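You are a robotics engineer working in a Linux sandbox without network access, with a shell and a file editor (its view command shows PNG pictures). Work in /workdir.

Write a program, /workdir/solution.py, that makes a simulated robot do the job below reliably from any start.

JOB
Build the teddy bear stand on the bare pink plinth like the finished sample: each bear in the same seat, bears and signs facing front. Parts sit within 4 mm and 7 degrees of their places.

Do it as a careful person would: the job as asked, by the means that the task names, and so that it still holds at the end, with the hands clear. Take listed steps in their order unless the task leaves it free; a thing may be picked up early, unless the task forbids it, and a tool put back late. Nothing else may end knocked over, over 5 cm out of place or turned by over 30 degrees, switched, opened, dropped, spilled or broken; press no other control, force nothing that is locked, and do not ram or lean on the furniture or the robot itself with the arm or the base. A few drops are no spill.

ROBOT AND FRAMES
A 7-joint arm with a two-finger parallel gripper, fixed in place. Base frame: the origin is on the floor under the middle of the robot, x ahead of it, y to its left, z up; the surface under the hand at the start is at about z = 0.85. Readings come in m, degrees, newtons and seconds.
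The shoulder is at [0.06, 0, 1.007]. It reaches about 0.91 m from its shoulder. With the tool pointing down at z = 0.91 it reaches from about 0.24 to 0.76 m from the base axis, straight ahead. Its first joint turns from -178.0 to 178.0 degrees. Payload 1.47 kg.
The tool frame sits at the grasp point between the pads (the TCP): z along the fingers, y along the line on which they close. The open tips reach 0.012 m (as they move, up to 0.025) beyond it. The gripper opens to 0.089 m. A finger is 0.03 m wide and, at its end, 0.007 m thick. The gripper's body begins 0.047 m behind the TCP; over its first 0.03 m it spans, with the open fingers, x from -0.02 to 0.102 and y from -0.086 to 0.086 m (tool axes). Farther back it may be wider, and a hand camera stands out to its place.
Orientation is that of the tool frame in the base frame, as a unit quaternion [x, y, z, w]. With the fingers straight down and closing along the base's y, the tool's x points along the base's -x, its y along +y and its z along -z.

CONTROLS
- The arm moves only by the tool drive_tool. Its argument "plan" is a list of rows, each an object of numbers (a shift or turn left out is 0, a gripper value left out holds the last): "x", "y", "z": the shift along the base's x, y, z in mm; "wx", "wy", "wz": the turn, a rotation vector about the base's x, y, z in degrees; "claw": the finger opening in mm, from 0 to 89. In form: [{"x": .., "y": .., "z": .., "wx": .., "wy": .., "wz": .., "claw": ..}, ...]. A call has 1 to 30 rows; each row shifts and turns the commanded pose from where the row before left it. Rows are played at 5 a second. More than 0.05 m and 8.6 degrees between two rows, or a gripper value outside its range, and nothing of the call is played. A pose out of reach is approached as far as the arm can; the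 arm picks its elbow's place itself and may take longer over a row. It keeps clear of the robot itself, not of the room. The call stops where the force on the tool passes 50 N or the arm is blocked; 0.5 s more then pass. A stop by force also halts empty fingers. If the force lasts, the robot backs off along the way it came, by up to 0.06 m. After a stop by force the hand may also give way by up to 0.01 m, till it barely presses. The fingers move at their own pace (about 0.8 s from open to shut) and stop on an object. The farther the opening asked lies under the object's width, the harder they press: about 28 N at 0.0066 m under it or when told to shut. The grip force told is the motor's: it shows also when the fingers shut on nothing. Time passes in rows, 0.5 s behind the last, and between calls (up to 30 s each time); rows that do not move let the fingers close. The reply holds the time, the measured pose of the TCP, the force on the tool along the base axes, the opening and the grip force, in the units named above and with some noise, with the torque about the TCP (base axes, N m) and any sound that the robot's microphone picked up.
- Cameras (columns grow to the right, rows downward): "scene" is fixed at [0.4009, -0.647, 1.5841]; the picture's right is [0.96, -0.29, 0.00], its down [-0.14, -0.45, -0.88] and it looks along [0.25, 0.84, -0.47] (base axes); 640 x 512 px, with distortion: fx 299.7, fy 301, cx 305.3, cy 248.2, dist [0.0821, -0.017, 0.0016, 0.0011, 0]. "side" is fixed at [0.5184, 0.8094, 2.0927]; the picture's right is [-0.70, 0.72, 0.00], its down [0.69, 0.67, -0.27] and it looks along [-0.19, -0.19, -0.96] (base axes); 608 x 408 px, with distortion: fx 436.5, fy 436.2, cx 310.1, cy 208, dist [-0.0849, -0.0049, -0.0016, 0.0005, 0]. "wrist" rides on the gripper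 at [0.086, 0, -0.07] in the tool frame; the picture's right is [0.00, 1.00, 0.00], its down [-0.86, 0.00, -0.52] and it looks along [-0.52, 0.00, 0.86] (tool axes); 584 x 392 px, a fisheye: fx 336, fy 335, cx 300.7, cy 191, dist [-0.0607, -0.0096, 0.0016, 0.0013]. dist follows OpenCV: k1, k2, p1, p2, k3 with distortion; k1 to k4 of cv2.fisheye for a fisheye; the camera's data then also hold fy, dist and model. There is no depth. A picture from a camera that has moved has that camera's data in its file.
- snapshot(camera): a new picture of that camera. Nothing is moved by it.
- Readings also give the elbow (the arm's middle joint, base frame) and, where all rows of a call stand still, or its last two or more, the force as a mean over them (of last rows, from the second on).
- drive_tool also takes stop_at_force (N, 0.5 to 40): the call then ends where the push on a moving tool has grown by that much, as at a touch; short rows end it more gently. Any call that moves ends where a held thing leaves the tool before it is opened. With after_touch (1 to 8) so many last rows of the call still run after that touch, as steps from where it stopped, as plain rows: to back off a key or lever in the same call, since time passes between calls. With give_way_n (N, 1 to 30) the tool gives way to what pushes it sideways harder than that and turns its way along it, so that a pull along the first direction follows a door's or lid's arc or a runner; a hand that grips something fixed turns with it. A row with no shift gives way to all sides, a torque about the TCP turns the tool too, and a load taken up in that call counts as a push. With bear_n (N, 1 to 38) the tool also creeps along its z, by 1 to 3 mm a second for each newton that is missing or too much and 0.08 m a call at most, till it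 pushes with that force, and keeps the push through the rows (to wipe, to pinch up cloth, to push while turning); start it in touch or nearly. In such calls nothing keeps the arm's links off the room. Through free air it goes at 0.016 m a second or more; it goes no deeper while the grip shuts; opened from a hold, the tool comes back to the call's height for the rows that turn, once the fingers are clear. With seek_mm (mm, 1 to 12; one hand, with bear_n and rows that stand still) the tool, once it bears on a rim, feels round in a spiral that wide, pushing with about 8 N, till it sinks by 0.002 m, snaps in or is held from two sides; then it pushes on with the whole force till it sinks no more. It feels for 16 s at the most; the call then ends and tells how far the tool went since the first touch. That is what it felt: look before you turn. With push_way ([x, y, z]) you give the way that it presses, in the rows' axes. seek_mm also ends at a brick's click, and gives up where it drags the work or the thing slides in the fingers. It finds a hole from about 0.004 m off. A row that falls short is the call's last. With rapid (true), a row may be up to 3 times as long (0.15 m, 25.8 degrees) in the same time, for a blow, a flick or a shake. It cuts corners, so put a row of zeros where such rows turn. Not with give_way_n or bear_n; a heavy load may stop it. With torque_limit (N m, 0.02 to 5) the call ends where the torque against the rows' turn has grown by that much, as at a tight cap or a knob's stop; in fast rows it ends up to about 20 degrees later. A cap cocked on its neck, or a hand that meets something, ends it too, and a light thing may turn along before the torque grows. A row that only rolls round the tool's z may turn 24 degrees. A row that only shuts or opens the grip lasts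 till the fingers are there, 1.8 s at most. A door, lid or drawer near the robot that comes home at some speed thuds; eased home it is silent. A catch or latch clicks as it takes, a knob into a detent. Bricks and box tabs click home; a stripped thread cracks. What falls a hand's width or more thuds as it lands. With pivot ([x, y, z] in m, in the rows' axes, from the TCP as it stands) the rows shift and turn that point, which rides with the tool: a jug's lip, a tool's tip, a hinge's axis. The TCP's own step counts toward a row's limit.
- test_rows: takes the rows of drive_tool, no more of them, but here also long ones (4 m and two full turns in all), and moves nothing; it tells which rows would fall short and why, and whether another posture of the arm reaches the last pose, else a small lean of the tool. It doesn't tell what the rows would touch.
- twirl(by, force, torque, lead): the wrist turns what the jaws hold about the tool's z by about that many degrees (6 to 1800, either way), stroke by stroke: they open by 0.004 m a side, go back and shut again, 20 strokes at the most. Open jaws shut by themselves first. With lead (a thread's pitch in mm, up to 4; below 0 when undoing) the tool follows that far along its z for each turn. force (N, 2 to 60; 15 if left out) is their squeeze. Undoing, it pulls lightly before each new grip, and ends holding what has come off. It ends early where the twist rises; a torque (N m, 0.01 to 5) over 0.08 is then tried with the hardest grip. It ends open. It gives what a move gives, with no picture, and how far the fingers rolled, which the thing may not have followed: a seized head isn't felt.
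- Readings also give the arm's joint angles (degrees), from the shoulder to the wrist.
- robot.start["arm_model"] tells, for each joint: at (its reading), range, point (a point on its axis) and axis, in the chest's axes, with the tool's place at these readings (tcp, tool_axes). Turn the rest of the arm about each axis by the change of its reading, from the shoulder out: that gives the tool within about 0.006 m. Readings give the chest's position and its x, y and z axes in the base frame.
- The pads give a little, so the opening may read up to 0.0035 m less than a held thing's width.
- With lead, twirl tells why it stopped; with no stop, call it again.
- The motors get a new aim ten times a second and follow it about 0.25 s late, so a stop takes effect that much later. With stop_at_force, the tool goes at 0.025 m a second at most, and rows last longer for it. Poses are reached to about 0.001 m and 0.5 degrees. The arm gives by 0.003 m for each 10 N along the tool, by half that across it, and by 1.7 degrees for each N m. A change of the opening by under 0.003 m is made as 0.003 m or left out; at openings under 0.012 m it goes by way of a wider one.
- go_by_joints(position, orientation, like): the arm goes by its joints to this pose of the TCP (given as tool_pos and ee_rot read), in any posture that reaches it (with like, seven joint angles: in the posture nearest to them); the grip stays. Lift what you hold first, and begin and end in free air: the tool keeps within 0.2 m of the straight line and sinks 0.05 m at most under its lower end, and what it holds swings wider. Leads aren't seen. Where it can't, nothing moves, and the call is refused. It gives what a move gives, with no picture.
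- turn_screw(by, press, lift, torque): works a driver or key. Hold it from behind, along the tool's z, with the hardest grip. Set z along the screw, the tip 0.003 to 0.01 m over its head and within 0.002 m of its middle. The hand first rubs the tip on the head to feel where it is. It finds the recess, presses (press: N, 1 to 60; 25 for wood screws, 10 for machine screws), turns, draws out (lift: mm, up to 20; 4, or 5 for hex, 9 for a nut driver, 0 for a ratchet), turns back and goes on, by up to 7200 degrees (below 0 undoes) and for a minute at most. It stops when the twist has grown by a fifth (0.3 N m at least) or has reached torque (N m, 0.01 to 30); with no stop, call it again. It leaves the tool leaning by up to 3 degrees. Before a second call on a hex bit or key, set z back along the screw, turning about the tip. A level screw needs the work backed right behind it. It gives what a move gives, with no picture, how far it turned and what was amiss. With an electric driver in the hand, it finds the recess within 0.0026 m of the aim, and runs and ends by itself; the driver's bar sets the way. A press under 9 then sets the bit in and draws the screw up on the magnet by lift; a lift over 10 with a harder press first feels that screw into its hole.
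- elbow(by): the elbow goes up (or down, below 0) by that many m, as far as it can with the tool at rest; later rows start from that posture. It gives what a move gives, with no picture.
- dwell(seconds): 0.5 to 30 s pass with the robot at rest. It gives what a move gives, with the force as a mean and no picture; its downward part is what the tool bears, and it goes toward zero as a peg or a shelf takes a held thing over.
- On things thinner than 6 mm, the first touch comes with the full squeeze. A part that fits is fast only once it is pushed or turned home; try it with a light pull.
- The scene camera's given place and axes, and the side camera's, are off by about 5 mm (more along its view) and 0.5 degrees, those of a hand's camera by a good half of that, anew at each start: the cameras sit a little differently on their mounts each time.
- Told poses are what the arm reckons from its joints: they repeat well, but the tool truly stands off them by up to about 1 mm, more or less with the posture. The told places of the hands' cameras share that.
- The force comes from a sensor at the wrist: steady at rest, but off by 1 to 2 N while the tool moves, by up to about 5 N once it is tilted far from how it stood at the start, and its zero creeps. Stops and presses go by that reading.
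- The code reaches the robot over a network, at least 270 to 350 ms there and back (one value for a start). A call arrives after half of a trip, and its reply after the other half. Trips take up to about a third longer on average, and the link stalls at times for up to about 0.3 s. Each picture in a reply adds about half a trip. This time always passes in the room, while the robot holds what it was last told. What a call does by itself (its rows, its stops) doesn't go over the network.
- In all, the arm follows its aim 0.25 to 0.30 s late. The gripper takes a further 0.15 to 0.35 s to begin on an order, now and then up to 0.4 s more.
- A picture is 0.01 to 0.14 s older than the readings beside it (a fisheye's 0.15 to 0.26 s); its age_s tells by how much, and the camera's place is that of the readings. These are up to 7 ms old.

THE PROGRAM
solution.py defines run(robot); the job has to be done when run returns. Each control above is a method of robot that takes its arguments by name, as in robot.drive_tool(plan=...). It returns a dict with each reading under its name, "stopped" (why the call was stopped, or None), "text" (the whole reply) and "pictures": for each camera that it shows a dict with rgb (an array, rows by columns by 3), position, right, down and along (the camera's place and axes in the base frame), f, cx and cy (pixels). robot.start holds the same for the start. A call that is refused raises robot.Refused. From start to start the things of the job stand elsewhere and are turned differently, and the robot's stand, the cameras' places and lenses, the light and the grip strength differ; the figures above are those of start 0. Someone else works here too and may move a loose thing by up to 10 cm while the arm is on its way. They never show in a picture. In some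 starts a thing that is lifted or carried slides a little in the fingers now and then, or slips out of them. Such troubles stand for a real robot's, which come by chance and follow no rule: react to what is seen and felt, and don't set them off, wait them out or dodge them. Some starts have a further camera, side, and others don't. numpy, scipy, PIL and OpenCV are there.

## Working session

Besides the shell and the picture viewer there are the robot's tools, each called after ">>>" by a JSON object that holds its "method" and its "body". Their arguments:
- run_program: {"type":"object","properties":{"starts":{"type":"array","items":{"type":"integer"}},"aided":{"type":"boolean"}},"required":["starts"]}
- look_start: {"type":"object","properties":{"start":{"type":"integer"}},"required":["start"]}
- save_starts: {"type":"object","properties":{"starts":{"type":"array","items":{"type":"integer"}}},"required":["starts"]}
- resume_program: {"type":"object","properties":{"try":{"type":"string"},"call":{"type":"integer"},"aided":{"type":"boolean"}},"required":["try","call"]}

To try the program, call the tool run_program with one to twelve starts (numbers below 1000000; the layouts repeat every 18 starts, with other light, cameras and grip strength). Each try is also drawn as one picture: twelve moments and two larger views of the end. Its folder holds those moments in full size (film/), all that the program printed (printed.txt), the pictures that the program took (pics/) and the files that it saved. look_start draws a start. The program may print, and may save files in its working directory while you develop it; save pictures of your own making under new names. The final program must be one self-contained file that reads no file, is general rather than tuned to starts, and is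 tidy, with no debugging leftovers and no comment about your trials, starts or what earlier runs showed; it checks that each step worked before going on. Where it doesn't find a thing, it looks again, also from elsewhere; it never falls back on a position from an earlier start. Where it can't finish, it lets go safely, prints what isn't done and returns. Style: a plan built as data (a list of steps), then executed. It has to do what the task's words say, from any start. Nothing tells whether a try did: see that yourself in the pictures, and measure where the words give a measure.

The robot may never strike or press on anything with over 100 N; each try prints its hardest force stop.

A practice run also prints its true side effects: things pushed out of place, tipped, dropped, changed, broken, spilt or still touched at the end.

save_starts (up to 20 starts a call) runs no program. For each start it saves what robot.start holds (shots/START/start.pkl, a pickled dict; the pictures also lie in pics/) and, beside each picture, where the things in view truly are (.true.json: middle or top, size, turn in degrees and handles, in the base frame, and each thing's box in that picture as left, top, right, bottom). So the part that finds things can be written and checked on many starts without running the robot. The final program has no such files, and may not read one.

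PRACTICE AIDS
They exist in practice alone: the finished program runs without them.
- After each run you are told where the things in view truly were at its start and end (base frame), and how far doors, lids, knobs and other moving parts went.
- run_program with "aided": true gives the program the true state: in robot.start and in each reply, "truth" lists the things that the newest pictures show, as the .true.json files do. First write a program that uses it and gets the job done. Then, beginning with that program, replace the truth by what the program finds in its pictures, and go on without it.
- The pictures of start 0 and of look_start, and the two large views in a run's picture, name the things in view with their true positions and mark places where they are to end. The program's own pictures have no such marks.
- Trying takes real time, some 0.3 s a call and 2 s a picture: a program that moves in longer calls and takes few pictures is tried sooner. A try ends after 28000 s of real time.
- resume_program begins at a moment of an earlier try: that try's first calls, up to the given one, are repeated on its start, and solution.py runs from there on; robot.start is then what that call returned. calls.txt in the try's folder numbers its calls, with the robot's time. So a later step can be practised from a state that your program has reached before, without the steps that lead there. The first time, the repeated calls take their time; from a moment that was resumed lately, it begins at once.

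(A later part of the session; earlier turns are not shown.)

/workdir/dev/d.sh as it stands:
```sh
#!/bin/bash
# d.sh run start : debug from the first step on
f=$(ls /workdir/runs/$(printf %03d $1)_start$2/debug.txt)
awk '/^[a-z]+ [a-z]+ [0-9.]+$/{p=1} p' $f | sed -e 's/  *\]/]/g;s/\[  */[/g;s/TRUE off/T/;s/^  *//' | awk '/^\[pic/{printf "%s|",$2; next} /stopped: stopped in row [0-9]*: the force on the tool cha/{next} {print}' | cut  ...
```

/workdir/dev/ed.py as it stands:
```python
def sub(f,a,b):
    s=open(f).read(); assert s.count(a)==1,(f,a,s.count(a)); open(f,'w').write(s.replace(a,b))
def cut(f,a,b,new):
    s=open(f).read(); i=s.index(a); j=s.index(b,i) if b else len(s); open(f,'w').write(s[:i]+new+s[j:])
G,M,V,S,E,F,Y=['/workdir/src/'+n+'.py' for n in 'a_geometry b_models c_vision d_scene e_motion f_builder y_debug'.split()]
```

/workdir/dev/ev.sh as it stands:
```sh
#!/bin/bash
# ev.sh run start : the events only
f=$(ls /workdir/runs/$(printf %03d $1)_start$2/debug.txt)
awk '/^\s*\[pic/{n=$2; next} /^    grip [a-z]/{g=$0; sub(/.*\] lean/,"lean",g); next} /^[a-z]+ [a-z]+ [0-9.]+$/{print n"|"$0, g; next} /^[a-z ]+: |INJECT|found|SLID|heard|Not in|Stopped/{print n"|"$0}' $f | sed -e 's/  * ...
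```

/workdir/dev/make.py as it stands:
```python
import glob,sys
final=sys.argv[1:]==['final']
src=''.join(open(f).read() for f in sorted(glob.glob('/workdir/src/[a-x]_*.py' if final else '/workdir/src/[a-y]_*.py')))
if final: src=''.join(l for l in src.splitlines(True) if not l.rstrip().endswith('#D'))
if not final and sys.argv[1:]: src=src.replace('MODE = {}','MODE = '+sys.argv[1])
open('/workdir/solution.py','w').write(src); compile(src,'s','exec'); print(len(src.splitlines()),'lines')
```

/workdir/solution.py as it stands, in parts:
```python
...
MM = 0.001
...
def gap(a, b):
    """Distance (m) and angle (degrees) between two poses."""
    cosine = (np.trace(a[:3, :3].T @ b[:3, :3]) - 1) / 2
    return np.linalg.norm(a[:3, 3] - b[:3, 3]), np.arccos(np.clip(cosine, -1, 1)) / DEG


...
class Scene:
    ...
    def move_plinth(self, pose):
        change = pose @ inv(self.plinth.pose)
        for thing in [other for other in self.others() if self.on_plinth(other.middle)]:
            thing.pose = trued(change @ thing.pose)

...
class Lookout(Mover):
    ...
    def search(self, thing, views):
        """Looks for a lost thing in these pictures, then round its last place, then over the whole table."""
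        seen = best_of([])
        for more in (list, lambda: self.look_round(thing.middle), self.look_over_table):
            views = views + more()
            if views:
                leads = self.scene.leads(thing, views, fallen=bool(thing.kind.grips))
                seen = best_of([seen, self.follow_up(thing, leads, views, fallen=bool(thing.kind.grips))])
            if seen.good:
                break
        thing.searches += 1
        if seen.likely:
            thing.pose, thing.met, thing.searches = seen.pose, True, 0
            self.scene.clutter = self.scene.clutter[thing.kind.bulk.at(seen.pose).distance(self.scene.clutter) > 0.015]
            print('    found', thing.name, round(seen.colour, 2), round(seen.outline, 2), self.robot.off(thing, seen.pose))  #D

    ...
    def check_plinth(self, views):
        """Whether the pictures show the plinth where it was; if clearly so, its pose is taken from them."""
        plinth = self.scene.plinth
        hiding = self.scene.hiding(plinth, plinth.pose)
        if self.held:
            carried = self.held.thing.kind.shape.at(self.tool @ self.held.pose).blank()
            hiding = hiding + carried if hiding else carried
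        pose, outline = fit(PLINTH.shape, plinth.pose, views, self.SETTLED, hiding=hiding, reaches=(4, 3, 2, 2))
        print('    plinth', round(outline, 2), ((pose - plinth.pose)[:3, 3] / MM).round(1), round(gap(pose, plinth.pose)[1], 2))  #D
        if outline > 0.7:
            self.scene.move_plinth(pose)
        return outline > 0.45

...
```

```bash
cd /workdir && python dev/score.py 39 20; for s in 11; do dev/ev.sh 39 $s; done
```

```text
039_start1 | worst 1.3mm 2deg | seated 14 plinth min 0.72 clock 860.3
      [call 84 ['heard: thud']]
      left post: the held thing left the tool
      found left post 0.29 0.8 TRUE off [0.4 0.5 0.1] yaw -16.8 tilt 90
      red bear: the held thing left the tool
      found red bear 0.45 0.51 TRUE off [ 1.   1.  -2.3] yaw 0.0 tilt 0
      same [-2 -2] 0.43 SLID 0.54 0.84 [ 0.9 -0.2 -1.1] [0.1 0.1 0.3] TRUE off [-0.   0.   1.2] yaw -0.3 tilt 0
      same [-3  1] 0.41 SLID 0.34 0.92 [ 0.8 -0.1  0. ] [0.1 0.9 0.5] TRUE off [-0.   0.6  0.4] yaw -0.3 tilt 0
039_start2 | worst 2.1mm 1deg | seated 14 plinth min 0.65 clock 993.4
      sale sign: the held thing left the tool
      found sale sign 0.21 0.56 TRUE off [-0.5  0.   0.4] yaw 0.1 tilt 0
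      same [-2  0] 0.7 SLID 0.31 0.79 [ 0.6  0.3 -1.5] [-0.   0.5  0. ] TRUE off [-0.4 -0.8  0.9] yaw 0.2 tilt 0
      purple bear: the held thing left the tool
      found purple bear 0.57 0.67 TRUE off [-0.1  0.1 -0.9] yaw 0.8 tilt 0
      same [0 1] 0.27 SLID 0.48 0.44 [0.6 0.3 0.4] [-0.1  0.1 -0.2] TRUE off [ 0.  -0.   0.3] yaw 0.5 tilt 1
039_start5 | worst 1.6mm 1deg | seated 14 plinth min 0.64 clock 965.7
      long step: the held thing left the tool
      found long step 0.65 0.78 TRUE off [ 0.3  0.  -0.6] yaw 0.5 tilt 30
      white bear: the held thing left the tool
      found white bear 0.46 0.46 TRUE off [ 0.  -0.3  0.3] yaw -1.6 tilt 81
039_start8 | worst 1.7mm 1deg | seated 18 plinth min 0.66 clock 932.0
      purple bear: the held thing left the tool
      found purple bear 0.48 0.6 TRUE off [ 0.3 -0.9 -1. ] yaw 0.0 tilt 97
      tall post: the held thing left the tool
      found tall post 0.48 0.6 TRUE off [-0.3  0.4 -3.6] yaw 23.1 tilt 106
      same [2 2] 0.42 SLID 0.36 0.91 [-0.7  0.6 -0.2] [-0.  -0.1 -0. ] TRUE off [ 0.4 -0.6 -1.6] yaw -0.1 tilt 0
039_start11 | worst 1.5mm 2deg | seated 19 plinth min 0.6 clock 1450.2
      yellow bear: the held thing left the tool
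      found yellow bear 0.51 0.44 TRUE off [2.6 0.  1. ] yaw 1.6 tilt 89
      same [0 0] 0.3 SLID 0.17 0.73 [-1.   0.5  0.5] [0.3 1.9 2.1] TRUE off [ 1.6 -2.2  0.1] yaw 3.2 tilt 97
      yellow bear: the yellow bear is not seen where it was put
      same [-4  4] 0.38 SLID 0.26 0.87 [ 0.7  0.9 -0.4] [-0.3  0.5 -2.3] TRUE off [ 1.9 -0.5  0.9] yaw -0.3 tilt 1
      [call 425 ['heard: thud']]
      tall post: the held thing left the tool
      found tall post 0.54 0.87 TRUE off [1.7 2.1 4.3] yaw -0.7 tilt 0
      tall post: the tall post is not as it was
      found white bear 0.23 0.51 TRUE off [2.9 1.8 0.8] yaw -0.3 tilt 0
039_start15 | worst 1.2mm 2deg | seated 13 plinth min 0.66 clock 777.7
      [call 78 ['heard: thud']]
      left post: the held thing left the tool
      found left post 0.43 0.7 TRUE off [-0.5  0.7 -0.7] yaw 1.2 tilt 0
      yellow bear: the held thing left the tool
      refused [0.119 0.242 1.208] [127. -71.   0. 143. -51.  90.  67.] [47.8, 1.9, 8.1, 73.4, 0.6, 105.1, 60.3]
      refused [0.119 0.242 1.208] [127. -71.   0. 143. -51.  90.  67.] [61.9, -11.2, 3.6, 93.5, 0.6, 97.7, -0.5]
      found yellow bear 0.49 0.55 TRUE off [ 0.6  1.5 -1.6] yaw 0.4 tilt 0
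31|left post 184.2 lean [32, 32] w 0.02 roll [-6, -20] [0.355 0.453 0.859] True
39|right post 225.2 lean [48, 48] w 0.02 roll [66, 90] [0.456 0.318 0.86] True
48|long step 270.4 lean [8, 8] w 0.058 roll [52, 79] [0.406 0.384 0.921] True
62|yellow bear 324.4 lean [8, 8] w 0.0423 roll [26, -12] [0.356 0.347 0.877] True
66|INJECT drop yellow bear 5 21
66|yellow bear: the held thing left the tool
72| found yellow bear 0.51 0.44 T [2.6 0. 1.] yaw 1.6 tilt 89
72|yellow bear 404.4 lean [9, 0] w 0.0365 roll [20, 65] [0.615 0.114 0.876] False
78| same [0 0] 0.3 SLID 0.17 0.73 [-1. 0.5 0.5] [0.3 1.9 2.1] T [1.6 -2.2 0.1] yaw 3.2 tilt 97
79|yellow bear: the yellow bear is not seen where it was put
82|yellow bear 468.9 lean [0, -1] w 0.0376 roll [-117, -51] [0.59 0.073 0.876] False
89|yellow bear 512.5 lean [-32, 65] w 0.0377 roll [125, 43] [0.57 0.09 0.85] True
96|yellow bear 556.2 lean [8, 8] w 0.0423 roll [84, -12] [0.356 0.347 0.877] True
104|red bear 596.0 lean [8, 8] w 0.0423 roll [29, -21] [0.307 0.41 0.878] True
112|purple bear 637.2 lean [8, 8] w 0.0423 roll [24, -2] [0.404 0.283 0.878] True
120|pink bear 674.6 lean [16, 16] w 0.0423 roll [51, -15] [0.383 0.414 0.935] True
128|white bear 713.3 lean [8, 8] w 0.0423 roll [107, -6] [0.428 0.355 0.935] True
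133| same [-4 4] 0.38 SLID 0.26 0.87 [0.7 0.9 -0.4] [-0.3 0.5 -2.3] T [1.9 -0.5 0.9] yaw -0.3 tilt 1
136|tall post 753.0 lean [8, 8] w 0.02 roll [-33, -10] [0.455 0.422 0.86] True
140|INJECT drop tall post 13 25
140| [call 425 ['heard: thud']]
140|tall post: the held thing left the tool
143| found tall post 0.54 0.87 T [1.7 2.1 4.3] yaw -0.7 tilt 0
143|tall post 802.1 lean [8, 8] w 0.02 roll [-20, -10] [0.455 0.422 0.86] True
154|yellow bear 855.5 lean [8, 8] w 0.0423 roll [-12, -12] [0.355 0.346 0.878] True
165|tall post 908.1 lean [-8, -8] w 0.02 roll [-38, -10] [0.455 0.422 0.861] True
167|tall post: the tall post is not as it was
170|square step 938.0 lean [8, 8] w 0.058 roll [-38, -10] [0.455 0.422 0.978] True
178|sale sign 979.6 lean [-16, -16] w 0.004 roll [-126, -89] [0.52 0.346 0.86] True
186|heart sign 1022.2 lean [0, 0] w 0.004 roll [61, 71] [0.399 0.505 0.86] True
194|brown bear 1059.7 lean [8, 8] w 0.0423 roll [42, -10] [0.455 0.422 0.989] True
202|final look 1099.4 lean [8, 8] w 0.0423 roll [42, -10] [0.455 0.422 0.989] True
205|red bear 1114.1 lean [8, 8] w 0.0423 roll [-20, -21] [0.307 0.41 0.877] True
246| found white bear 0.23 0.51 T [2.9 1.8 0.8] yaw -0.3 tilt 0
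246|final look 1425.7 lean [8, 8] w 0.0423 roll [-20, -21] [0.307 0.41 0.877] True
```

```bash
cd /workdir && cat dev/f.sh; dev/f.sh 39 11 140 170 | cut -c1-170 | head -90
```

```text
f(){ sh /workdir/dev/d.sh $1 $2 | grep -v "^[0-9|]*[a-z]* [a-z]* \[" | awk -F"|" -v a=$3 -v b=$4 '$1~/^[0-9]+$/{n=$1} n>=a&&n<=b' | sed "s/ yaw/ y/;s/ tilt/ t/;s/  */ /g" | cut -c1-125; }; f "$@"bash: dev/f.sh: Permission denied
```

```bash
cd /workdir && dev/f.sh 39 11 201 250 | cut -c1-170 | grep -v perched | awk 'NR<75 || /check|found/'
```

```text
bash: dev/f.sh: Permission denied
```

```bash
cd /workdir && bash dev/f.sh 39 11 140 170 | cut -c1-170 | head -90
```

```text
140|route 0.09 1.144 0.01 True True
INJECT drop tall post 13 25
[call 425 ['heard: thud']]
tall post: the held thing left the tool
141|142|143|check heart sign 0.3 0.59 moved 1.3 mm 0.1 deg T [2.1 1.4 1.4] y 0.2 t 0
check pink bear 0.59 0.51 moved 2.3 mm 0.4 deg T [2.4 3. 1.6] y -0.6 t 0
check white bear 0.28 0.5 moved 1.1 mm 2.8 deg T [2.6 1.9 1.4] y -2.8 t 0
found tall post 0.54 0.87 T [1.7 2.1 4.3] y -0.7 t 0
grip tall post 0.25 [0.012 0.012] lean [8, 8] w 0.02 roll [-20, -10] [0.455 0.422 0.86] True
tall post 802.1
144|check tall post 0.56 0.73 moved 0.5 mm 3.6 deg T [1.4 1.5 4.3] y 2.9 t 0
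145|check tall post 0.64 0.79 moved 0.2 mm 1.7 deg T [1.3 1.5 4.3] y 1.2 t 0
146|check tall post 0.77 0.86 moved 0.3 mm 0.2 deg T [1.5 1.2 4.1] y 1.4 t 0
grip 0.02 0.02 27.3 [0.0, -0.2, 0.4]
147|route 0.015 1.069 0.0085 True True
148|same [0 0] 0.54 [-0.4 0.1 0.2] [0.2 -0.3 0.1] T [1.8 0.8 3.1] y -0.2 t 0
149|same [0 0] 0.52 [-0.3 0.4 0.3] [0.5 -0.4 0.1] T [1.2 0.6 3.9] y -0.2 t 0
150|same [0 0] 0.53 [-0.3 0.5 0.4] [0.6 -0.5 0.2] T [1.5 0.6 3.6] y -0.3 t 0
seated 1.2 [-0.2, -0.2, 1.0]
151|check tall post 0.7 0.73 moved 0.4 mm 1.2 deg T [1.6 0.2 2.6] y -1.8 t 0
152|153|154|plinth 0.7 [0.3 1.7 -0.1] 0.09
check tall post 0.46 0.77 moved 2.2 mm 1.4 deg T [2. 2.3 2.8] y -0.4 t 0
check heart sign 0.47 0.71 moved 1.5 mm 0.1 deg T [1. 2.5 1.4] y 0.3 t 0
check red bear 0.46 0.47 moved 1.9 mm 1.0 deg T [2.5 2.6 0.8] y -1.2 t 0
check yellow bear 0.38 0.53 moved 2.5 mm 1.4 deg T [3.1 2.6 0.9] y -0.8 t 0
check pink bear 0.51 0.59 moved 0.8 mm 0.0 deg T [1.6 2.3 1.3] y -0.6 t 0
check white bear 0.29 0.48 moved 0.2 mm 1.8 deg T [2.1 2. 1.1] y -1.0 t 0
grip yellow bear 0.14 [0.0097 0.012] lean [8, 8] w 0.0423 roll [-12, -12] [0.355 0.346 0.878] True
yellow bear 855.5
155|check yellow bear 0.4 0.5 moved 1.0 mm 0.0 deg T [3. 1.6 0.9] y -0.8 t 0
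156|check yellow bear 0.67 0.82 moved 1.3 mm 1.3 deg T [2. 0.9 0.9] y 0.5 t 0
157|check yellow bear 0.45 0.76 moved 0.4 mm 0.0 deg T [1.9 0.5 1.1] y 0.5 t 0
grip 0.0432 0.0423 27.8 [0.1, -0.4, 0.5]
158|route 0.09 1.051 0.004 True True
159|same [0 0] 0.45 [0.3 0. 0.] [0.2 -0.1 -0.1] T [1.5 1.2 1.2] y 0.4 t 1
160|same [0 0] 0.43 [0.3 0.1 0.1] [0.3 -0.1 -0.1] T [1.7 0.6 1.5] y 0.5 t 1
161|same [0 0] 0.49 [0.3 0.1 0.1] [0.3 -0.1 -0.1] T [1.6 1.2 1.7] y 0.5 t 1
seated -0.3 [0.4, -0.8, 0.8]
162|check yellow bear 0.77 0.82 moved 0.6 mm 1.3 deg T [1.7 1.3 1.6] y 0.0 t 0
163|164|165|plinth 0.67 [1. 0.6 -1.2] 0.17
check tall post 0.49 0.6 moved 1.4 mm 28.8 deg T [3.5 1.7 3.4] y -29.3 t 0
check red bear 0.41 0.37 moved 1.2 mm 1.6 deg T [3.3 2.1 0.8] y 0.4 t 0
check yellow bear 0.46 0.32 moved 1.9 mm 1.0 deg T [3.3 2. 1.1] y 1.0 t 0
check purple bear 0.54 0.43 moved 1.1 mm 0.3 deg T [2.9 1.4 1.] y 0.1 t 0
check pink bear 0.52 0.45 moved 1.0 mm 0.1 deg T [2.2 1.9 1.3] y -0.6 t 0
check white bear 0.28 0.41 moved 1.0 mm 2.3 deg T [2.8 1.5 1.3] y 1.2 t 0
grip tall post 0.2 [0.0118 0.012] lean [-8, -8] w 0.02 roll [-38, -10] [0.455 0.422 0.861] True
tall post 908.1
166|check tall post 0.6 0.89 moved 1.9 mm 23.2 deg T [2.3 0.5 3.3] y -6.1 t 0
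167|check tall post 0.76 0.88 moved 0.3 mm 4.6 deg T [2.1 0.4 3.3] y -1.5 t 0
tall post: the tall post is not as it was
168|169|170|plinth 0.8 [0.9 0.7 -0.5] 0.09
check tall post 0.51 0.65 moved 1.4 mm 1.4 deg T [1.9 1.5 2.8] y -0.1 t 0
check red bear 0.41 0.52 moved 1.2 mm 0.2 deg T [3.1 2.4 0.1] y 0.5 t 0
check yellow bear 0.47 0.52 moved 1.6 mm 0.7 deg T [2.7 2.3 0.2] y 0.2 t 0
check purple bear 0.55 0.62 moved 1.1 mm 1.2 deg T [2.7 1.6 0.2] y -1.3 t 0
check pink bear 0.59 0.6 moved 1.3 mm 0.2 deg T [2.1 1.7 0.8] y -0.5 t 0
check white bear 0.28 0.51 moved 1.3 mm 1.3 deg T [2.5 1.3 0.8] y -0.1 t 0
grip square step 1.11 [0.012 0.012] lean [8, 8] w 0.058 roll [-38, -10] [0.455 0.422 0.978] True
square step 938.0
```

```bash
cd /workdir && bash dev/f.sh 39 11 201 250 | cut -c1-170 | grep -v perched | awk 'NR<60 || /check|found/'
```

```text
201|same [0 0] 0.52 [-0.3 1. -0.3] [-0.1 0.3 -0.3] T [0.8 0.5 1.4] y -0.4 t 1
seated -0.3 [0.0, -0.3, 1.0]
202|check brown bear 0.63 0.6 moved 0.8 mm 0.7 deg T [1.4 0.3 1.1] y 0.1 t 0
final look 1099.4
203|204|205|plinth 0.6 [0.6 0.9 0.] 0.15
check sale sign 0.36 0.51 moved 1.0 mm 0.1 deg T [0.5 2.2 1.4] y 0.2 t 0
check heart sign 0.48 0.59 moved 2.2 mm 1.6 deg T [2.4 2.8 2.6] y 2.0 t 0
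check red bear 0.41 0.5 moved 1.7 mm 0.1 deg T [2.4 3. -0.7] y 0.5 t 0
check yellow bear 0.48 0.53 moved 0.9 mm 0.7 deg T [2.4 2.2 -0.7] y -0.4 t 0
check purple bear 0.53 0.63 moved 1.5 mm 0.2 deg T [2.9 2.1 -0.6] y -0.9 t 0
check pink bear 0.52 0.52 moved 1.7 mm 0.4 deg T [2.2 2.1 0.3] y -0.8 t 0
check white bear 0.24 0.51 moved 1.6 mm 0.6 deg T [2.6 1.8 0.4] y 0.6 t 0
check brown bear 0.56 0.53 moved 1.3 mm 0.5 deg T [2. 1.5 1.3] y 0.6 t 0
grip red bear 0.09 [0.0103 0.012] lean [8, 8] w 0.0423 roll [-20, -21] [0.307 0.41 0.877] True
red bear 1114.1
206|check red bear 0.38 0.57 moved 0.8 mm 1.2 deg T [2.2 2.2 -0.8] y -0.6 t 0
207|check red bear 0.71 0.76 moved 1.5 mm 0.6 deg T [1.1 1.1 -0.6] y -0.0 t 0
208|check red bear 0.62 0.7 moved 0.6 mm 0.0 deg T [0.8 0.9 -0.1] y -0.0 t 0
grip 0.0432 0.0423 27.7 [-0.2, -0.2, 0.4]
209|route 0.075 1.035 0.0059 True True
210|same [0 0] 0.4 [0.6 0.3 -0.] [0. 0.1 -0.1] T [1.4 0.9 0.3] y 0.6 t 1
211|same [0 0] 0.38 [0.6 0.3 -0.] [0.1 0.1 -0.2] T [1. 0.7 0.1] y 0.7 t 1
212|same [0 0] 0.41 [0.6 0.4 -0.1] [0.2 0.1 -0.2] T [1.2 0.8 0.8] y 0.7 t 1
seated -1.3 [-0.2, -0.1, 0.9]
213|check red bear 0.77 0.77 moved 0.5 mm 0.5 deg T [1.3 1.4 1.5] y -0.1 t 0
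214|215|216|plinth 0.63 [0.9 0.2 -0.9] 0.2
check heart sign 0.47 0.43 moved 2.6 mm 2.5 deg T [3. 1.3 3.] y -0.5 t 0
check red bear 0.42 0.39 moved 2.0 mm 1.0 deg T [3.1 2.1 1.1] y 0.9 t 0
check yellow bear 0.49 0.38 moved 1.2 mm 1.8 deg T [2.7 2. -0.1] y 1.5 t 0
check purple bear 0.56 0.56 moved 1.0 mm 0.2 deg T [2.5 1.8 0.2] y -1.1 t 0
check pink bear 0.46 0.46 moved 1.3 mm 0.5 deg T [2.1 1.8 0.7] y -0.3 t 0
check white bear 0.22 0.4 moved 2.4 mm 1.3 deg T [3.5 0.6 1.] y -0.7 t 0
check brown bear 0.6 0.49 moved 3.0 mm 1.1 deg T [2.3 -0.6 2.] y -0.5 t 0
check white bear 0.22 0.4 moved 2.4 mm 1.3 deg T [3.5 0.6 1.] y -0.7 t 0
found white bear 0.23 0.51 T [2.9 1.8 0.8] y -0.3 t 0
final look 1425.7
247|248|249|plinth 0.63 [1.3 0.5 -0.4] 0.21
check sale sign 0.38 0.55 moved 1.2 mm 0.1 deg T [0.6 1.9 2.4] y 0.4 t 0
check heart sign 0.43 0.59 moved 1.5 mm 3.4 deg T [2. 2.3 3.] y 2.9 t 0
check red bear 0.4 0.46 moved 1.2 mm 0.6 deg T [2.2 2.7 0.6] y 0.3 t 0
check yellow bear 0.51 0.55 moved 0.5 mm 1.5 deg T [2.4 2.3 -0.4] y -0.0 t 0
check purple bear 0.52 0.63 moved 0.5 mm 0.5 deg T [2.8 2.2 0.] y -0.5 t 0
check pink bear 0.51 0.53 moved 0.5 mm 0.7 deg T [2.1 2.3 0.6] y -1.0 t 0
check white bear 0.26 0.49 moved 0.4 mm 0.1 deg T [2.5 1.7 0.9] y -0.2 t 0
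check brown bear 0.56 0.56 moved 2.4 mm 1.1 deg T [1.7 1.7 1.9] y 0.6 t 0
The stand is built.
```

```bash
cd /workdir && for s in 1 2 5 8 11 15; do grep -E '^    plinth [01]' runs/039_start$s/debug.txt | awk '{printf "%s ", $2} END{print ""}'; done; for s in 100 101 102 103 104 105 106 107 108 109 111; do wc -l < runs/036_start$s/calls.txt; done | tr '\n' ' '
```

```text
0.86 0.83 0.81 0.81 0.85 0.85 0.84 0.89 0.9 0.89 0.9 0.88 0.88 0.78 0.83 0.84 0.85 0.79 0.83 0.86 0.87 0.92 0.92 0.9 0.87 0.91 0.89 0.84 0.81 0.75 0.92 0.88 0.89 0.75 0.82 0.81 0.84 0.83 0.79 0.86 0.75 0.72 0.72 
0.71 0.7 0.69 0.8 0.77 0.77 0.86 0.66 0.65 0.66 0.67 0.65 0.65 0.78 0.69 0.74 0.79 0.8 0.76 0.74 0.74 0.84 0.82 0.84 0.77 0.8 0.85 0.8 0.85 0.91 0.84 0.85 0.85 0.82 0.67 0.74 0.94 0.83 0.79 0.75 0.79 0.69 0.72 
0.8 0.77 0.76 0.81 0.76 0.82 0.88 0.84 0.88 0.84 0.89 0.84 0.81 0.85 0.9 0.91 0.89 0.88 0.88 0.81 0.77 0.77 0.89 0.89 0.89 0.8 0.79 0.8 0.87 0.81 0.8 0.87 0.87 0.86 0.69 0.65 0.65 0.76 0.72 0.73 0.7 0.69 0.72 0.73 0.75 0.64 0.71 
0.8 0.82 0.79 0.86 0.81 0.79 0.9 0.87 0.86 0.86 0.85 0.88 0.82 0.84 0.88 0.83 0.86 0.91 0.9 0.89 0.91 0.89 0.94 0.91 0.93 0.82 0.88 0.78 0.76 0.92 0.89 0.83 0.87 0.66 0.73 0.8 0.77 0.78 0.73 0.89 0.7 0.71 0.7 
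0.81 0.84 0.81 0.84 0.85 0.87 0.87 0.89 0.89 0.89 0.88 0.88 0.89 0.88 0.9 0.89 0.84 0.83 0.82 0.8 0.84 0.88 0.85 0.88 0.9 0.9 0.88 0.83 0.95 0.91 0.94 0.77 0.73 0.68 0.7 0.76 0.77 0.86 0.67 0.8 0.85 0.82 0.78 0.8 0.84 0.83 0.77 0.81 0.75 0.74 0.74 0.71 0.6 0.82 0.87 0.87 0.63 0.63 
0.9 0.88 0.83 0.89 0.85 0.85 0.79 0.81 0.75 0.79 0.8 0.76 0.9 0.87 0.9 0.78 0.83 0.83 0.87 0.82 0.82 0.83 0.82 0.84 0.81 0.92 0.82 0.82 0.83 0.86 0.86 0.88 0.87 0.8 0.73 0.93 0.87 0.84 0.76 0.66 0.67 0.74 
410 407 375 440 403 411 402 385 406 390 396 
```

```bash
cd /workdir && python - <<'EOF'
exec(open('/workdir/dev/ed.py').read())
sub(F,'''        if outline > 0.7:
            self.scene.move_plinth(pose)
''','''        if outline > (0.55 if len(views) > 2 else 0.7):
            self.scene.move_plinth(pose)
''')
sub(F,'''            if seen.good:
                break
        thing.searches += 1
''','''            if seen.good or (seen.likely and gap(seen.pose, thing.last)[0] < 4 * MM):
                break
        thing.searches += 1
''')
EOF
python dev/make.py final && awk 'length>120' solution.py; grep -n "#D\|truth\|pickle\|open(" solution.py; grep -n "print(" solution.py; sed -n 1,215p solution.py
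```

```text
1994 lines
1970:                print(f'{move.thing.name}: {trouble}')
1987:            print(f'Stopped: {trouble}')
1990:        print(f'Not in place: {", ".join(missing)}.' if missing else 'The stand is built.')
"""Builds the teddy bear stand on the bare plinth, after the finished sample.

Things are found in the wrist camera's pictures by fitting their shapes. The job is a list of
steps, each a part and its place on the plinth; every step is looked at before the next begins.
"""
import collections
import contextlib
import copy
import functools
import itertools
from dataclasses import dataclass, field

import cv2
import numpy as np
from scipy import ndimage
from scipy.optimize import linear_sum_assignment
from scipy.spatial import ConvexHull, cKDTree
from scipy.spatial.transform import Rotation

MM = 0.001
DEG = np.pi / 180
UP = np.array([0.0, 0.0, 1.0])
TABLE = 0.85


# ---------------------------------------------------------------- poses

def rot(vector):
    return cv2.Rodrigues(np.asarray(vector, float))[0]


def rotvec(matrix):
    return Rotation.from_matrix(matrix).as_rotvec()


def euler(x=0, y=0, z=0):
    """Turns about the fixed x, y and z axes, in that order, in degrees."""
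    return rot([0, 0, z * DEG]) @ rot([0, y * DEG, 0]) @ rot([x * DEG, 0, 0])


def frame(axes=np.eye(3), origin=(0, 0, 0)):
    pose = np.eye(4)
    pose[:3, :3], pose[:3, 3] = axes, origin
    return pose


def spot(x=0, y=0, z=0, yaw=0):
    """An upright pose from millimetres and degrees."""
    return frame(euler(z=yaw), np.array([x, y, z]) * MM)


def inv(pose):
    return frame(pose[:3, :3].T, -pose[:3, :3].T @ pose[:3, 3])


def trued(pose):
    """The pose with its axes made square again."""
    return frame(rot(rotvec(pose[:3, :3])), pose[:3, 3])


def twist(six):
    return frame(rot(six[3:]), six[:3])


def shifted(pose, by):
    return frame(pose[:3, :3], pose[:3, 3] + by)


def pivoted(pose, point, turn):
    return frame(rot(turn) @ pose[:3, :3], point + rot(turn) @ (pose[:3, 3] - point))


def apply(pose, points):
    return points @ pose[:3, :3].T + pose[:3, 3]


def gap(a, b):
    """Distance (m) and angle (degrees) between two poses."""
    cosine = (np.trace(a[:3, :3].T @ b[:3, :3]) - 1) / 2
    return np.linalg.norm(a[:3, 3] - b[:3, 3]), np.arccos(np.clip(cosine, -1, 1)) / DEG


def unit(vectors):
    return vectors / (np.linalg.norm(vectors, axis=-1, keepdims=True) + 1e-12)


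def lattice(*axes):
    return np.stack(np.meshgrid(*axes, indexing='ij'), -1).reshape(-1, len(axes))


# ---------------------------------------------------------------- shapes

class Shape:
    """A union of painted boxes and ellipsoids. Pieces without paint only hide others."""

    def __init__(self, oval, paint, centre, half, axes):
        self.oval, self.paint, self.centre, self.half, self.axes = oval, paint, centre, half, axes

    def __add__(self, other):
        return Shape(*(np.concatenate(pair) for pair in zip(vars(self).values(), vars(other).values())))

    def at(self, pose):
        """The shape at this pose. A stick shows its true white only where it lies and has the light on it."""
        paint = np.where(self.paint == 'stick', 'white', self.paint) if abs(pose[2, 2]) < 0.5 else self.paint
        return Shape(self.oval, paint, apply(pose, self.centre), self.half, pose[:3, :3] @ self.axes)

    def part(self, index):
        return Shape(*(values[[index]] for values in vars(self).values()))

    def blank(self):
        return Shape(self.oval, np.full(len(self.oval), ''), self.centre, self.half, self.axes)

    def paired(self):
        """This shape and its mirror image in x."""
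        flip = np.diag([-1.0, 1, 1])
        return self + Shape(self.oval, self.paint, self.centre @ flip, self.half, flip @ self.axes @ flip)

    def corners(self):
        """The eight corners of the box round each piece."""
        signs = lattice([-1, 1], [-1, 1], [-1, 1])
        return self.centre[:, None] + (signs * self.half[:, None]) @ self.axes.transpose(0, 2, 1)

    def cast(self, eye, rays):
        """For each ray, the piece that it meets first (-1: none) and after how many of its lengths."""
        first, depth = np.full(len(rays), -1), np.full(len(rays), np.inf)
        ways, offsets = unit(rays), self.centre - eye
        aside = (offsets ** 2).sum(1)[:, None] - (offsets @ ways.T) ** 2
        near = aside < (self.half ** 2).sum(1)[:, None]
        for i in np.flatnonzero(near.any(1)):
            scale, k = self.axes[i] / self.half[i], np.flatnonzero(near[i])
            o, d = -offsets[i] @ scale, rays[k] @ scale + 1e-12
            if self.oval[i]:
                a, b = (d * d).sum(1), d @ o
                root = b * b - a * (o @ o - 1)
                t, hit = (-b - np.sqrt(np.abs(root))) / a, root > 0
            else:
                t = ((-np.sign(d) - o) / d).max(1)
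                hit = t < ((np.sign(d) - o) / d).min(1)
            hit &= (t > 0) & (t < depth[k])
            first[k[hit]], depth[k[hit]] = i, t[hit]
        return first, depth

    def outline(self, eye, step):
        """Points on each painted piece's outline as seen from the eye, their tangents and pieces."""
        points, tangents, pieces = [], [], []
        for i in np.flatnonzero(self.paint != ''):
            span = self.axes[i] * self.half[i]
            o = (eye - self.centre[i]) @ self.axes[i] / self.half[i]
            if self.oval[i]:
                count = max(8, int(2 * np.pi * np.sort(self.half[i])[1:].mean() / step))
                angle = np.arange(count)[:, None] * 2 * np.pi / count
                a, b = np.linalg.svd(o[None])[2][1:]
                ring = np.sqrt(max(0, 1 - 1 / (o @ o))) * (np.cos(angle) * a + np.sin(angle) * b)
                lines = [(o / (o @ o) + ring, np.cos(angle) * b - np.sin(angle) * a)]
            else:
                lines = []
                for k, a, b in itertools.product(range(3), (-1, 1), (-1, 1)):
                    count = int(2 * self.half[i, k] / step)
                    if count > 1 and (o[k - 1] * a > 1) != (o[k - 2] * b > 1):
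                        line = np.zeros((count, 3))
                        line[:, k] = np.linspace(-1, 1, count + 2)[1:-1]
                        line[:, k - 1], line[:, k - 2] = a, b
                        lines.append((line, np.tile(np.eye(3)[k], (count, 1))))
            for line, along in lines:
                points.append(self.centre[i] + line @ span.T)
                tangents.append(along @ span.T)
                pieces.append(np.full(len(line), i))
        return np.vstack(points), np.vstack(tangents), np.concatenate(pieces)

    def skin(self, step=4 * MM):
        """Points spread over the surface."""
        points = []
        for oval, centre, half, axes in zip(self.oval, self.centre, self.half, self.axes):
            cube = lattice(*(np.linspace(-1, 1, int(2 * h / step) + 2) for h in half))
            cube = cube[np.abs(cube).max(1) == 1]
            points.append(centre + ((unit(cube) if oval else cube) * half) @ axes.T)
        points = np.vstack(points)
        return points[np.unique(np.round(points / step * 1.5), axis=0, return_index=True)[1]]

    def distance(self, points):
        """How far each point is from the boxes round the pieces; below zero inside."""
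        out = np.abs(self.axes.transpose(0, 2, 1) @ (points.T - self.centre[..., None])) - self.half[..., None]
        return (np.sqrt((np.maximum(out, 0) ** 2).sum(1)) + np.minimum(out.max(1), 0)).min(0)


def joined(shapes):
    return functools.reduce(Shape.__add__, shapes)


def piece(oval, paint, centre, half, angles):
    return Shape(np.array([oval]), np.array([paint]), np.array([centre]) * MM, np.array([half]) * MM,
                 euler(*angles)[None])


def box(paint, centre, half, angles=()):
    return piece(False, paint, centre, half, angles)


def ball(paint, centre, half, angles=()):
    return piece(True, paint, centre, half, angles)


# ---------------------------------------------------------------- the hand, in the tool frame

PALM = (box('', (4, 0, -62), (25, 51, 15)) + box('', (-5, 0, -114), (47, 50, 37)) + box('', (0, 0, -220), (44, 44, 70))
        + box('', (93, 0, -82), (21, 16, 20)) + box('', (60, 0, -110), (30, 6, 24)))
PAD = 15 * MM  # from a pad's middle to its sides and to its tip


def fingertip(opening):
    """How far the finger tips reach beyond the TCP."""
    return np.sqrt(0.055 ** 2 - (opening / 2 - 0.009) ** 2) - 0.0299


def fingers(opening):
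```

```bash
cd /workdir && cat src/c_vision.py | grep -v '#D$'
```

```text
# ---------------------------------------------------------------- seeing

# Colour relative to the table's, and the least and most of it that light and shade leave.
PALETTE = {
    'table': ((1, 1, 1), 0.55, 1.3), 'white': ((0.94, 0.96, 1.07), 0.6, 1.5),
    'plinth': ((1.03, 0.5, 0.7), 0.5, 1.25), 'rose': ((1.21, 1.03, 1.22), 0.7, 1.2),
    'red': ((0.75, 0.26, 0.32), 0.5, 1.5), 'pink': ((0.9, 0.66, 0.82), 0.55, 1.35),
    'yellow': ((0.81, 0.72, 0.4), 0.55, 1.4), 'purple': ((0.55, 0.45, 0.78), 0.5, 1.5),
    'brown': ((0.55, 0.41, 0.33), 0.5, 1.4), 'lemon': ((1.1, 1.01, 0.18), 0.5, 1.3),
    'stick': ((0.95, 0.92, 0.98), 0.5, 1.4), 'berry': ((0.78, 0.39, 0.52), 0.5, 1.4),
    'wood': ((0.81, 0.69, 0.53), 0.65, 1.3), 'hole': ((0.42, 0.41, 0.41), 0.4, 1.6),
    'socket': ((0.36, 0.17, 0.23), 0.3, 1.6), 'dark': ((0.3, 0.26, 0.22), 0, 1.3),
    'floor': ((0.29, 0.31, 0.36), 0.2, 1.9),
}
EVEN = 0.3  # a fit to a paint that speaks neither for nor against it
RESTING = np.array([10 * MM, 10 * MM, 0.3 * MM, 0.1 * DEG, 0.1 * DEG, 20 * DEG])  # how far a pose may be off
LYING = np.array([10 * MM, 10 * MM, 1 * MM, 3 * DEG, 3 * DEG, 20 * DEG])
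FREE = np.array([10 * MM] * 3 + [10 * DEG] * 3)


def tool_pose(reading):
    return frame(Rotation.from_quat(reading['ee_rot']).as_matrix(), reading['tool_pos'])


class Camera:
    """What all wrist pictures share: the lens, the colour cast and how the camera sits on its mount."""

    def __init__(self, picture):
        self.focal = np.array([picture['f'], picture['fy']])
        self.middle = np.array([picture['cx'], picture['cy']])
        self.bend = np.r_[picture['dist'][3::-1], 1]
        self.mount = np.eye(4)
        self.seats, self.tints = [], []
        self.level = 170.0

    @staticmethod
    def told(picture):
        axes = np.array([picture['right'], picture['down'], picture['along']]).T
        return frame(Rotation.from_matrix(axes).as_matrix(), picture['position'])

    @property
    def seat(self):
        """The camera's told pose in the tool frame."""
        return twist(np.median(self.seats, axis=0))

    def project(self, points):
        off = np.hypot(points[..., 0], points[..., 1]) + 1e-12
        angle = np.minimum(np.arctan2(off, points[..., 2]), 1.6)
        return points[..., :2] * (angle * np.polyval(self.bend, angle ** 2) / off)[..., None] * self.focal + self.middle

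    def white(self, rgb):
        """The table's colour in this picture. The first pictures that show much of it settle its tint."""
        pixels = rgb[::3, ::3].reshape(-1, 3) + 1.0
        light = pixels.mean(1)
        tint = pixels / light[:, None]
        pale = (tint.min(1) > 0.55 * tint.max(1)) & (light > max(60, np.median(light))) & (pixels.max(1) < 252)
        if not self.tints or (len(self.tints) < 9 and pale.mean() > 0.25):
            self.tints.append(np.median(tint[pale] if pale.any() else tint, axis=0))
        cast = np.median(self.tints, axis=0)
        table = (np.abs(tint - cast).max(1) < 0.03) & (light > 60)
        if table.mean() > 0.03:
            self.level = np.percentile(light[table], 60)
        return (cast * self.level).astype(np.float32)


class View:
    """One wrist picture."""

    def __init__(self, camera, picture, reading):
        self.camera, self.rgb, self.told = camera, picture['rgb'], camera.told(picture)
        seat = inv(tool_pose(reading)) @ self.told
        camera.seats.append(np.r_[seat[:3, 3], rotvec(seat[:3, :3])])
        self.tool = self.told @ inv(camera.seat)
        self.white = camera.white(self.rgb)
        self.shade = 0.45 if self.tool[2, 3] < TABLE + 0.25 else 1  # what a hand this low leaves of the light
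        self.maps = {}
        hidden = np.zeros(self.rgb.shape[:2], np.uint8)
        for corners in fingers(reading['opening']).at(self.tool).corners():
            cv2.fillConvexPoly(hidden, cv2.convexHull(self.project(corners).astype(np.int32)), 1)
        hidden[[0, -12]], hidden[-12:], hidden[:, [0, -1]] = 1, 1, 1
        self.open = cv2.dilate(hidden, np.ones((11, 11), np.uint8)) == 0

    @property
    def pose(self):
        return self.told @ self.camera.mount

    @property
    def eye(self):
        return self.pose[:3, 3]

    def beside(self, other):
        """This picture as if it had been taken where the other was, which is true of what the hand holds."""
        view = copy.copy(self)
        view.told, view.tool = other.told, other.tool
        return view

    def project(self, points):
        return self.camera.project(apply(inv(self.pose), points))

    def pick(self, image, pixels):
        """The image's values at these pixels; its border stands for what lies outside."""
        rows, columns = image.shape[:2]
        return image[np.clip(pixels[..., 1] + 0.5, 0, rows - 1).astype(int),
                     np.clip(pixels[..., 0] + 0.5, 0, columns - 1).astype(int)]

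    def shows(self, points):
        return self.pick(self.open, self.project(points))

    def silhouette(self, shape, step):
        mask = np.zeros(self.open.shape, np.uint8)
        for i in range(len(shape.paint)):
            cv2.fillConvexPoly(mask, cv2.convexHull(self.project(shape.part(i).skin(step)).astype(np.int32)), 1)
        return mask > 0

    def grain(self):
        """For each pixel a vector for the way its edge runs, which hardly depends on the light."""
        tones = np.log(cv2.GaussianBlur(self.rgb.astype(np.float32), (0, 0), 0.9) + 25)
        x, y = cv2.Sobel(tones, -1, 1, 0), cv2.Sobel(tones, -1, 0, 1)
        way = np.dstack([(x * x - y * y).sum(2), (2 * x * y).sum(2)])
        return way / (np.linalg.norm(way, axis=2, keepdims=True) + 0.05)

    def like(self, paint):
        """For each pixel, from 0 to 1, how well it fits the paint."""
        if paint not in self.maps:
            colour, least, most = PALETTE[paint]
            colour = np.float32(colour)
            seen = cv2.GaussianBlur(self.rgb.astype(np.float32), (0, 0), 0.7)
            sound = (seen < 250).astype(np.float32)
            seen /= self.white
            burnt = cv2.split((1 - sound) * seen / colour)
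            amount = (sound * seen) @ colour / (sound @ colour ** 2 + 1e-6)
            amount = np.clip(np.max([amount, *burnt], axis=0), least * self.shade, most)
            miss = seen - np.minimum(amount[..., None] * colour, 255 / self.white)
            paler = np.float32(unit(1 - colour * colour.sum() / (colour @ colour)))
            gloss = (miss @ paler) ** 2
            hue = (miss * miss) @ np.ones(3, np.float32) - gloss
            far = hue / 0.03 ** 2 + gloss / (0.025 + 0.22 * colour.std()) ** 2
            fit = 1 / (1 + (far / 2) ** 2)
            if paint == 'white':
                fit *= fit / (fit + self.like('table') / 2 + 1e-3)
            self.maps[paint] = np.where(self.open, fit, EVEN).astype(np.float16)
        return self.maps[paint]

    def contour(self, shape):
        """Visible outline points, their pixels and outward normals, pixels a metre outwards, and paints."""
        eye = self.eye
        pixel = np.linalg.norm(shape.centre[0] - eye) / self.camera.focal[0]
        points, tangents, pieces = shape.outline(eye, 2.2 * pixel)
        out = np.cross(unit(tangents), unit(points - eye))
        spaced = np.diff(np.cumsum(np.linalg.norm(out, axis=1)).astype(int), prepend=0) > 0
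        points, tangents, pieces, out = points[spaced], tangents[spaced], pieces[spaced], unit(out[spaced])
        out *= np.sign(((points - shape.centre[pieces]) * out).sum(1))[:, None]
        inner, _ = shape.cast(eye, points - 0.6 * pixel * out - eye)
        outer, depth = shape.cast(eye, points + 0.9 * pixel * out - eye)
        paints = np.r_[shape.paint, ['air']]
        pixels = self.project(points)
        keep = (inner == pieces) & (paints[outer] != paints[pieces]) & (depth > 0.98) & self.pick(self.open, pixels)
        points, pixels, out = points[keep], pixels[keep], out[keep]
        normals = unit(self.project(points + 1e-4 * unit(tangents[keep])) - pixels)[:, ::-1] * [1, -1]
        gain = ((self.project(points + 1e-4 * out) - pixels) * normals).sum(1) / 1e-4
        return points, pixels, normals * np.sign(gain)[:, None], out * np.abs(gain)[:, None], paints[pieces[keep]]

    def edges(self, pixels, normals, paints, reach):
        """How far along each normal the paint's edge lies, and how clear that edge is (0 to 1)."""
        steps = np.arange(-reach - 2, reach + 2.1, 0.5)
        lines = (pixels[:, None] + steps[:, None] * normals[:, None]).astype(np.float32)
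        side = np.float32(normals[:, None, ::-1] * [1, -1])
        image = self.rgb.astype(np.float32)
        tones = sum(cv2.remap(image, lines + k * side, None, cv2.INTER_LINEAR) for k in (-1, 0, 1)) / 3 / self.white
        slope = np.gradient(tones, axis=1) * 2
        sharp = np.linalg.norm(2 * slope - slope.mean(2, keepdims=True), axis=2)
        inside = np.zeros_like(sharp)
        for paint in set(paints):
            k = paints == paint
            inside[k] = self.pick(self.like(paint), lines[k] - 2 * normals[k, None])
        merit = np.sqrt(sharp) * (0.35 + inside) * np.exp(-0.5 * (steps / reach) ** 2) * self.pick(self.open, lines)
        merit[:, 1:-1] *= (sharp[:, 1:-1] >= sharp[:, :-2]) & (sharp[:, 1:-1] >= sharp[:, 2:])
        best, row = merit[:, 4:-4].argmax(1) + 4, np.arange(len(pixels))
        window = best[:, None] + np.arange(-4, 5)
        rise = np.gradient(tones ** 2.2, axis=1)
        weight = (rise[row[:, None], window] * rise[row, best][:, None]).sum(2)
        weight = np.maximum(weight - 0.25 * weight.max(1, keepdims=True), 0) + 1e-12
        clear = np.clip(sharp[row, best] / 0.03 - 0.5, 0, 1) * (merit[row, best] > 0)
        return (weight * steps[window]).sum(1) / weight.sum(1), clear * np.clip(0.3 + 2 * inside[row, best], 0, 1)


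def fit(shape, pose, views, slack=RESTING, about=None, hiding=None, reaches=(5, 4, 3, 2, 2), mount=False):
    """Moves the pose till the shape's outline lies on the pictures' edges, and with mount the camera too.

    slack tells how far the pose may be off, along and round the axes of the frame about (else the base's).
    Gives the pose and the share of the outline that lies on an edge.
    """
    about = frame(origin=pose[:3, 3]) if about is None else about
    camera, local, share = views[0].camera, inv(about) @ pose, 0
    slack = np.r_[slack, [4 * MM] * 3 + [0.5 * DEG] * 3 if mount else [1e-9] * 6]
    moved = np.zeros(12)
    for reach in reaches:
        placed = shape.at(about @ local)
        rows, misses, clears, weights, bounds = [], [], [], [], []
        for view in views:
            points, pixels, normals, gain, paints = view.contour(placed + hiding if hiding else placed)
            if len(points) < 5:
                continue
            miss, clear = view.edges(pixels, normals, paints, reach)
            rows.append(np.hstack([sign * part @ axes[:3, :3] for sign, axes in ((1, about), (-1, view.pose))
                                   for part in (gain, np.cross(points - axes[:3, 3], gain))]))
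            misses.append(miss)
            clears.append(clear)
            weights.append(clear * min(1, 40 / len(miss)))
            bounds.append(np.hypot(0.5, 0.4 * MM * np.linalg.norm(gain, axis=1)))
        if not rows:
            return pose, 0
        rows, misses, clears, weights, bounds = map(np.concatenate, (rows, misses, clears, weights, bounds))
        step = np.zeros(12)
        for _ in range(6):
            weight = weights / bounds ** 2 / (1 + ((misses - rows @ step) / np.maximum(bounds, reach / 2 - 0.5)) ** 2)
            step = np.linalg.solve(rows.T * weight @ rows + np.diag(slack ** -2),
                                   rows.T * weight @ misses - moved / slack ** 2)
        moved += step
        about = about @ twist(step[:6])
        camera.mount = camera.mount @ twist(step[6:])
        share = np.mean(clears * (np.abs(misses - rows @ step) < 1.3 * bounds))
    return trued(about @ local), share


def resemblance(shape, view, shifts, hiding=None):
    """How well the picture's colours fit the shape, from -1 to 1, at each of these shifts of it."""
    corners = shape.corners().reshape(-1, 3)
    middle, size = (corners.min(0) + corners.max(0)) / 2, np.linalg.norm(np.ptp(corners, axis=0))
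    across = np.linalg.svd((middle - view.eye)[None])[2][1:]
    line = np.linspace(-0.55, 0.55, 40) * size
    points = middle + lattice(line, line) @ across
    pieces, depth = shape.cast(view.eye, points - view.eye)
    solid = pieces >= 0
    main = solid & np.isin(shape.paint[pieces], (shape.paint[0], ''))
    ring = ndimage.binary_dilation(main.reshape(40, 40), iterations=2).ravel() & ~solid
    if hiding:
        solid &= depth < hiding.cast(view.eye, points - view.eye)[1] + 1e-3
    paints = np.where(solid, shape.paint[pieces], '')
    areas = [(paint, paints == paint, np.sqrt((paints == paint).sum())) for paint in set(paints) - {''}]
    total = sum(weight for _, _, weight in areas) + 1e-9
    pixels, moves = view.project(points), view.project(middle + shifts) - view.project(middle)
    score = np.zeros(len(shifts))
    for paint, area, weight in areas + [(shape.paint[0], ring, -0.6 * total)] * bool(ring.any()):
        fits = view.pick(view.like(paint), pixels[area] + moves[:, None])
        score += (fits.mean(1, dtype=np.float32) - EVEN) * weight / total
    return score / 0.88


def match(shape, poses, views, shifts=np.zeros((1, 3)), hiding=None):
    """The best of these poses at the best of these shifts, and its resemblance."""
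    scores = np.mean([[resemblance(shape.at(pose), view, shifts, hiding) for view in views] for pose in poses], axis=1)
    i, j = np.unravel_index(scores.argmax(), scores.shape)
    return shifted(poses[i], shifts[j]), scores[i, j]


def slides(radius, count=6):
    line = np.linspace(-radius, radius, 2 * count + 1)
    return lattice(line, line, [0])


def turns(pose, angles):
    return [frame(euler(z=angle) @ pose[:3, :3], pose[:3, 3]) for angle in angles]


def chart(paint, points, views):
    """For each point, how well the pictures that show it agree on this paint there."""
    votes, voters = np.zeros(len(points)), np.zeros(len(points))
    for view in views:
        near = np.flatnonzero(np.abs(points - view.eye).max(1) < 0.7)
        pixels = view.project(points[near])
        seen = view.pick(view.open, pixels)
        votes[near] += view.pick(view.like(paint), pixels) * seen
        voters[near] += seen
    return votes / (voters + 0.5)


def blobs(paint, height, size, views):
    """Places over the table with a patch of this paint, about this size, at this height; the clearest first."""
    cell = max(4 * MM, size / 4)
    line = (np.arange(4 * int(0.55 / cell)) + 0.5) * cell - 1.1
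    ground = lattice(line[1::4], line[1::4], [TABLE])
    coarse = (chart('table', ground, views) + chart('plinth', ground, views) / 2).reshape(len(line) // 4, -1)
    top = np.kron(ndimage.gaussian_filter(coarse, (0.03 + size) / cell / 4), np.ones((4, 4)))
    points, patch = lattice(line, line, [height]), np.zeros_like(top)
    patch[top > 0.02] = chart(paint, points[top.ravel() > 0.02], views)
    score = ndimage.gaussian_filter(patch, size / cell) - ndimage.gaussian_filter(patch, 2.5 * size / cell)
    highest = ndimage.maximum_filter(score, int(3 * size / cell))
    peaks = np.flatnonzero((score == highest) & (score > 0.02) & (top > 0.1))
    return points[peaks[np.argsort(-score.ravel()[peaks])]]
```

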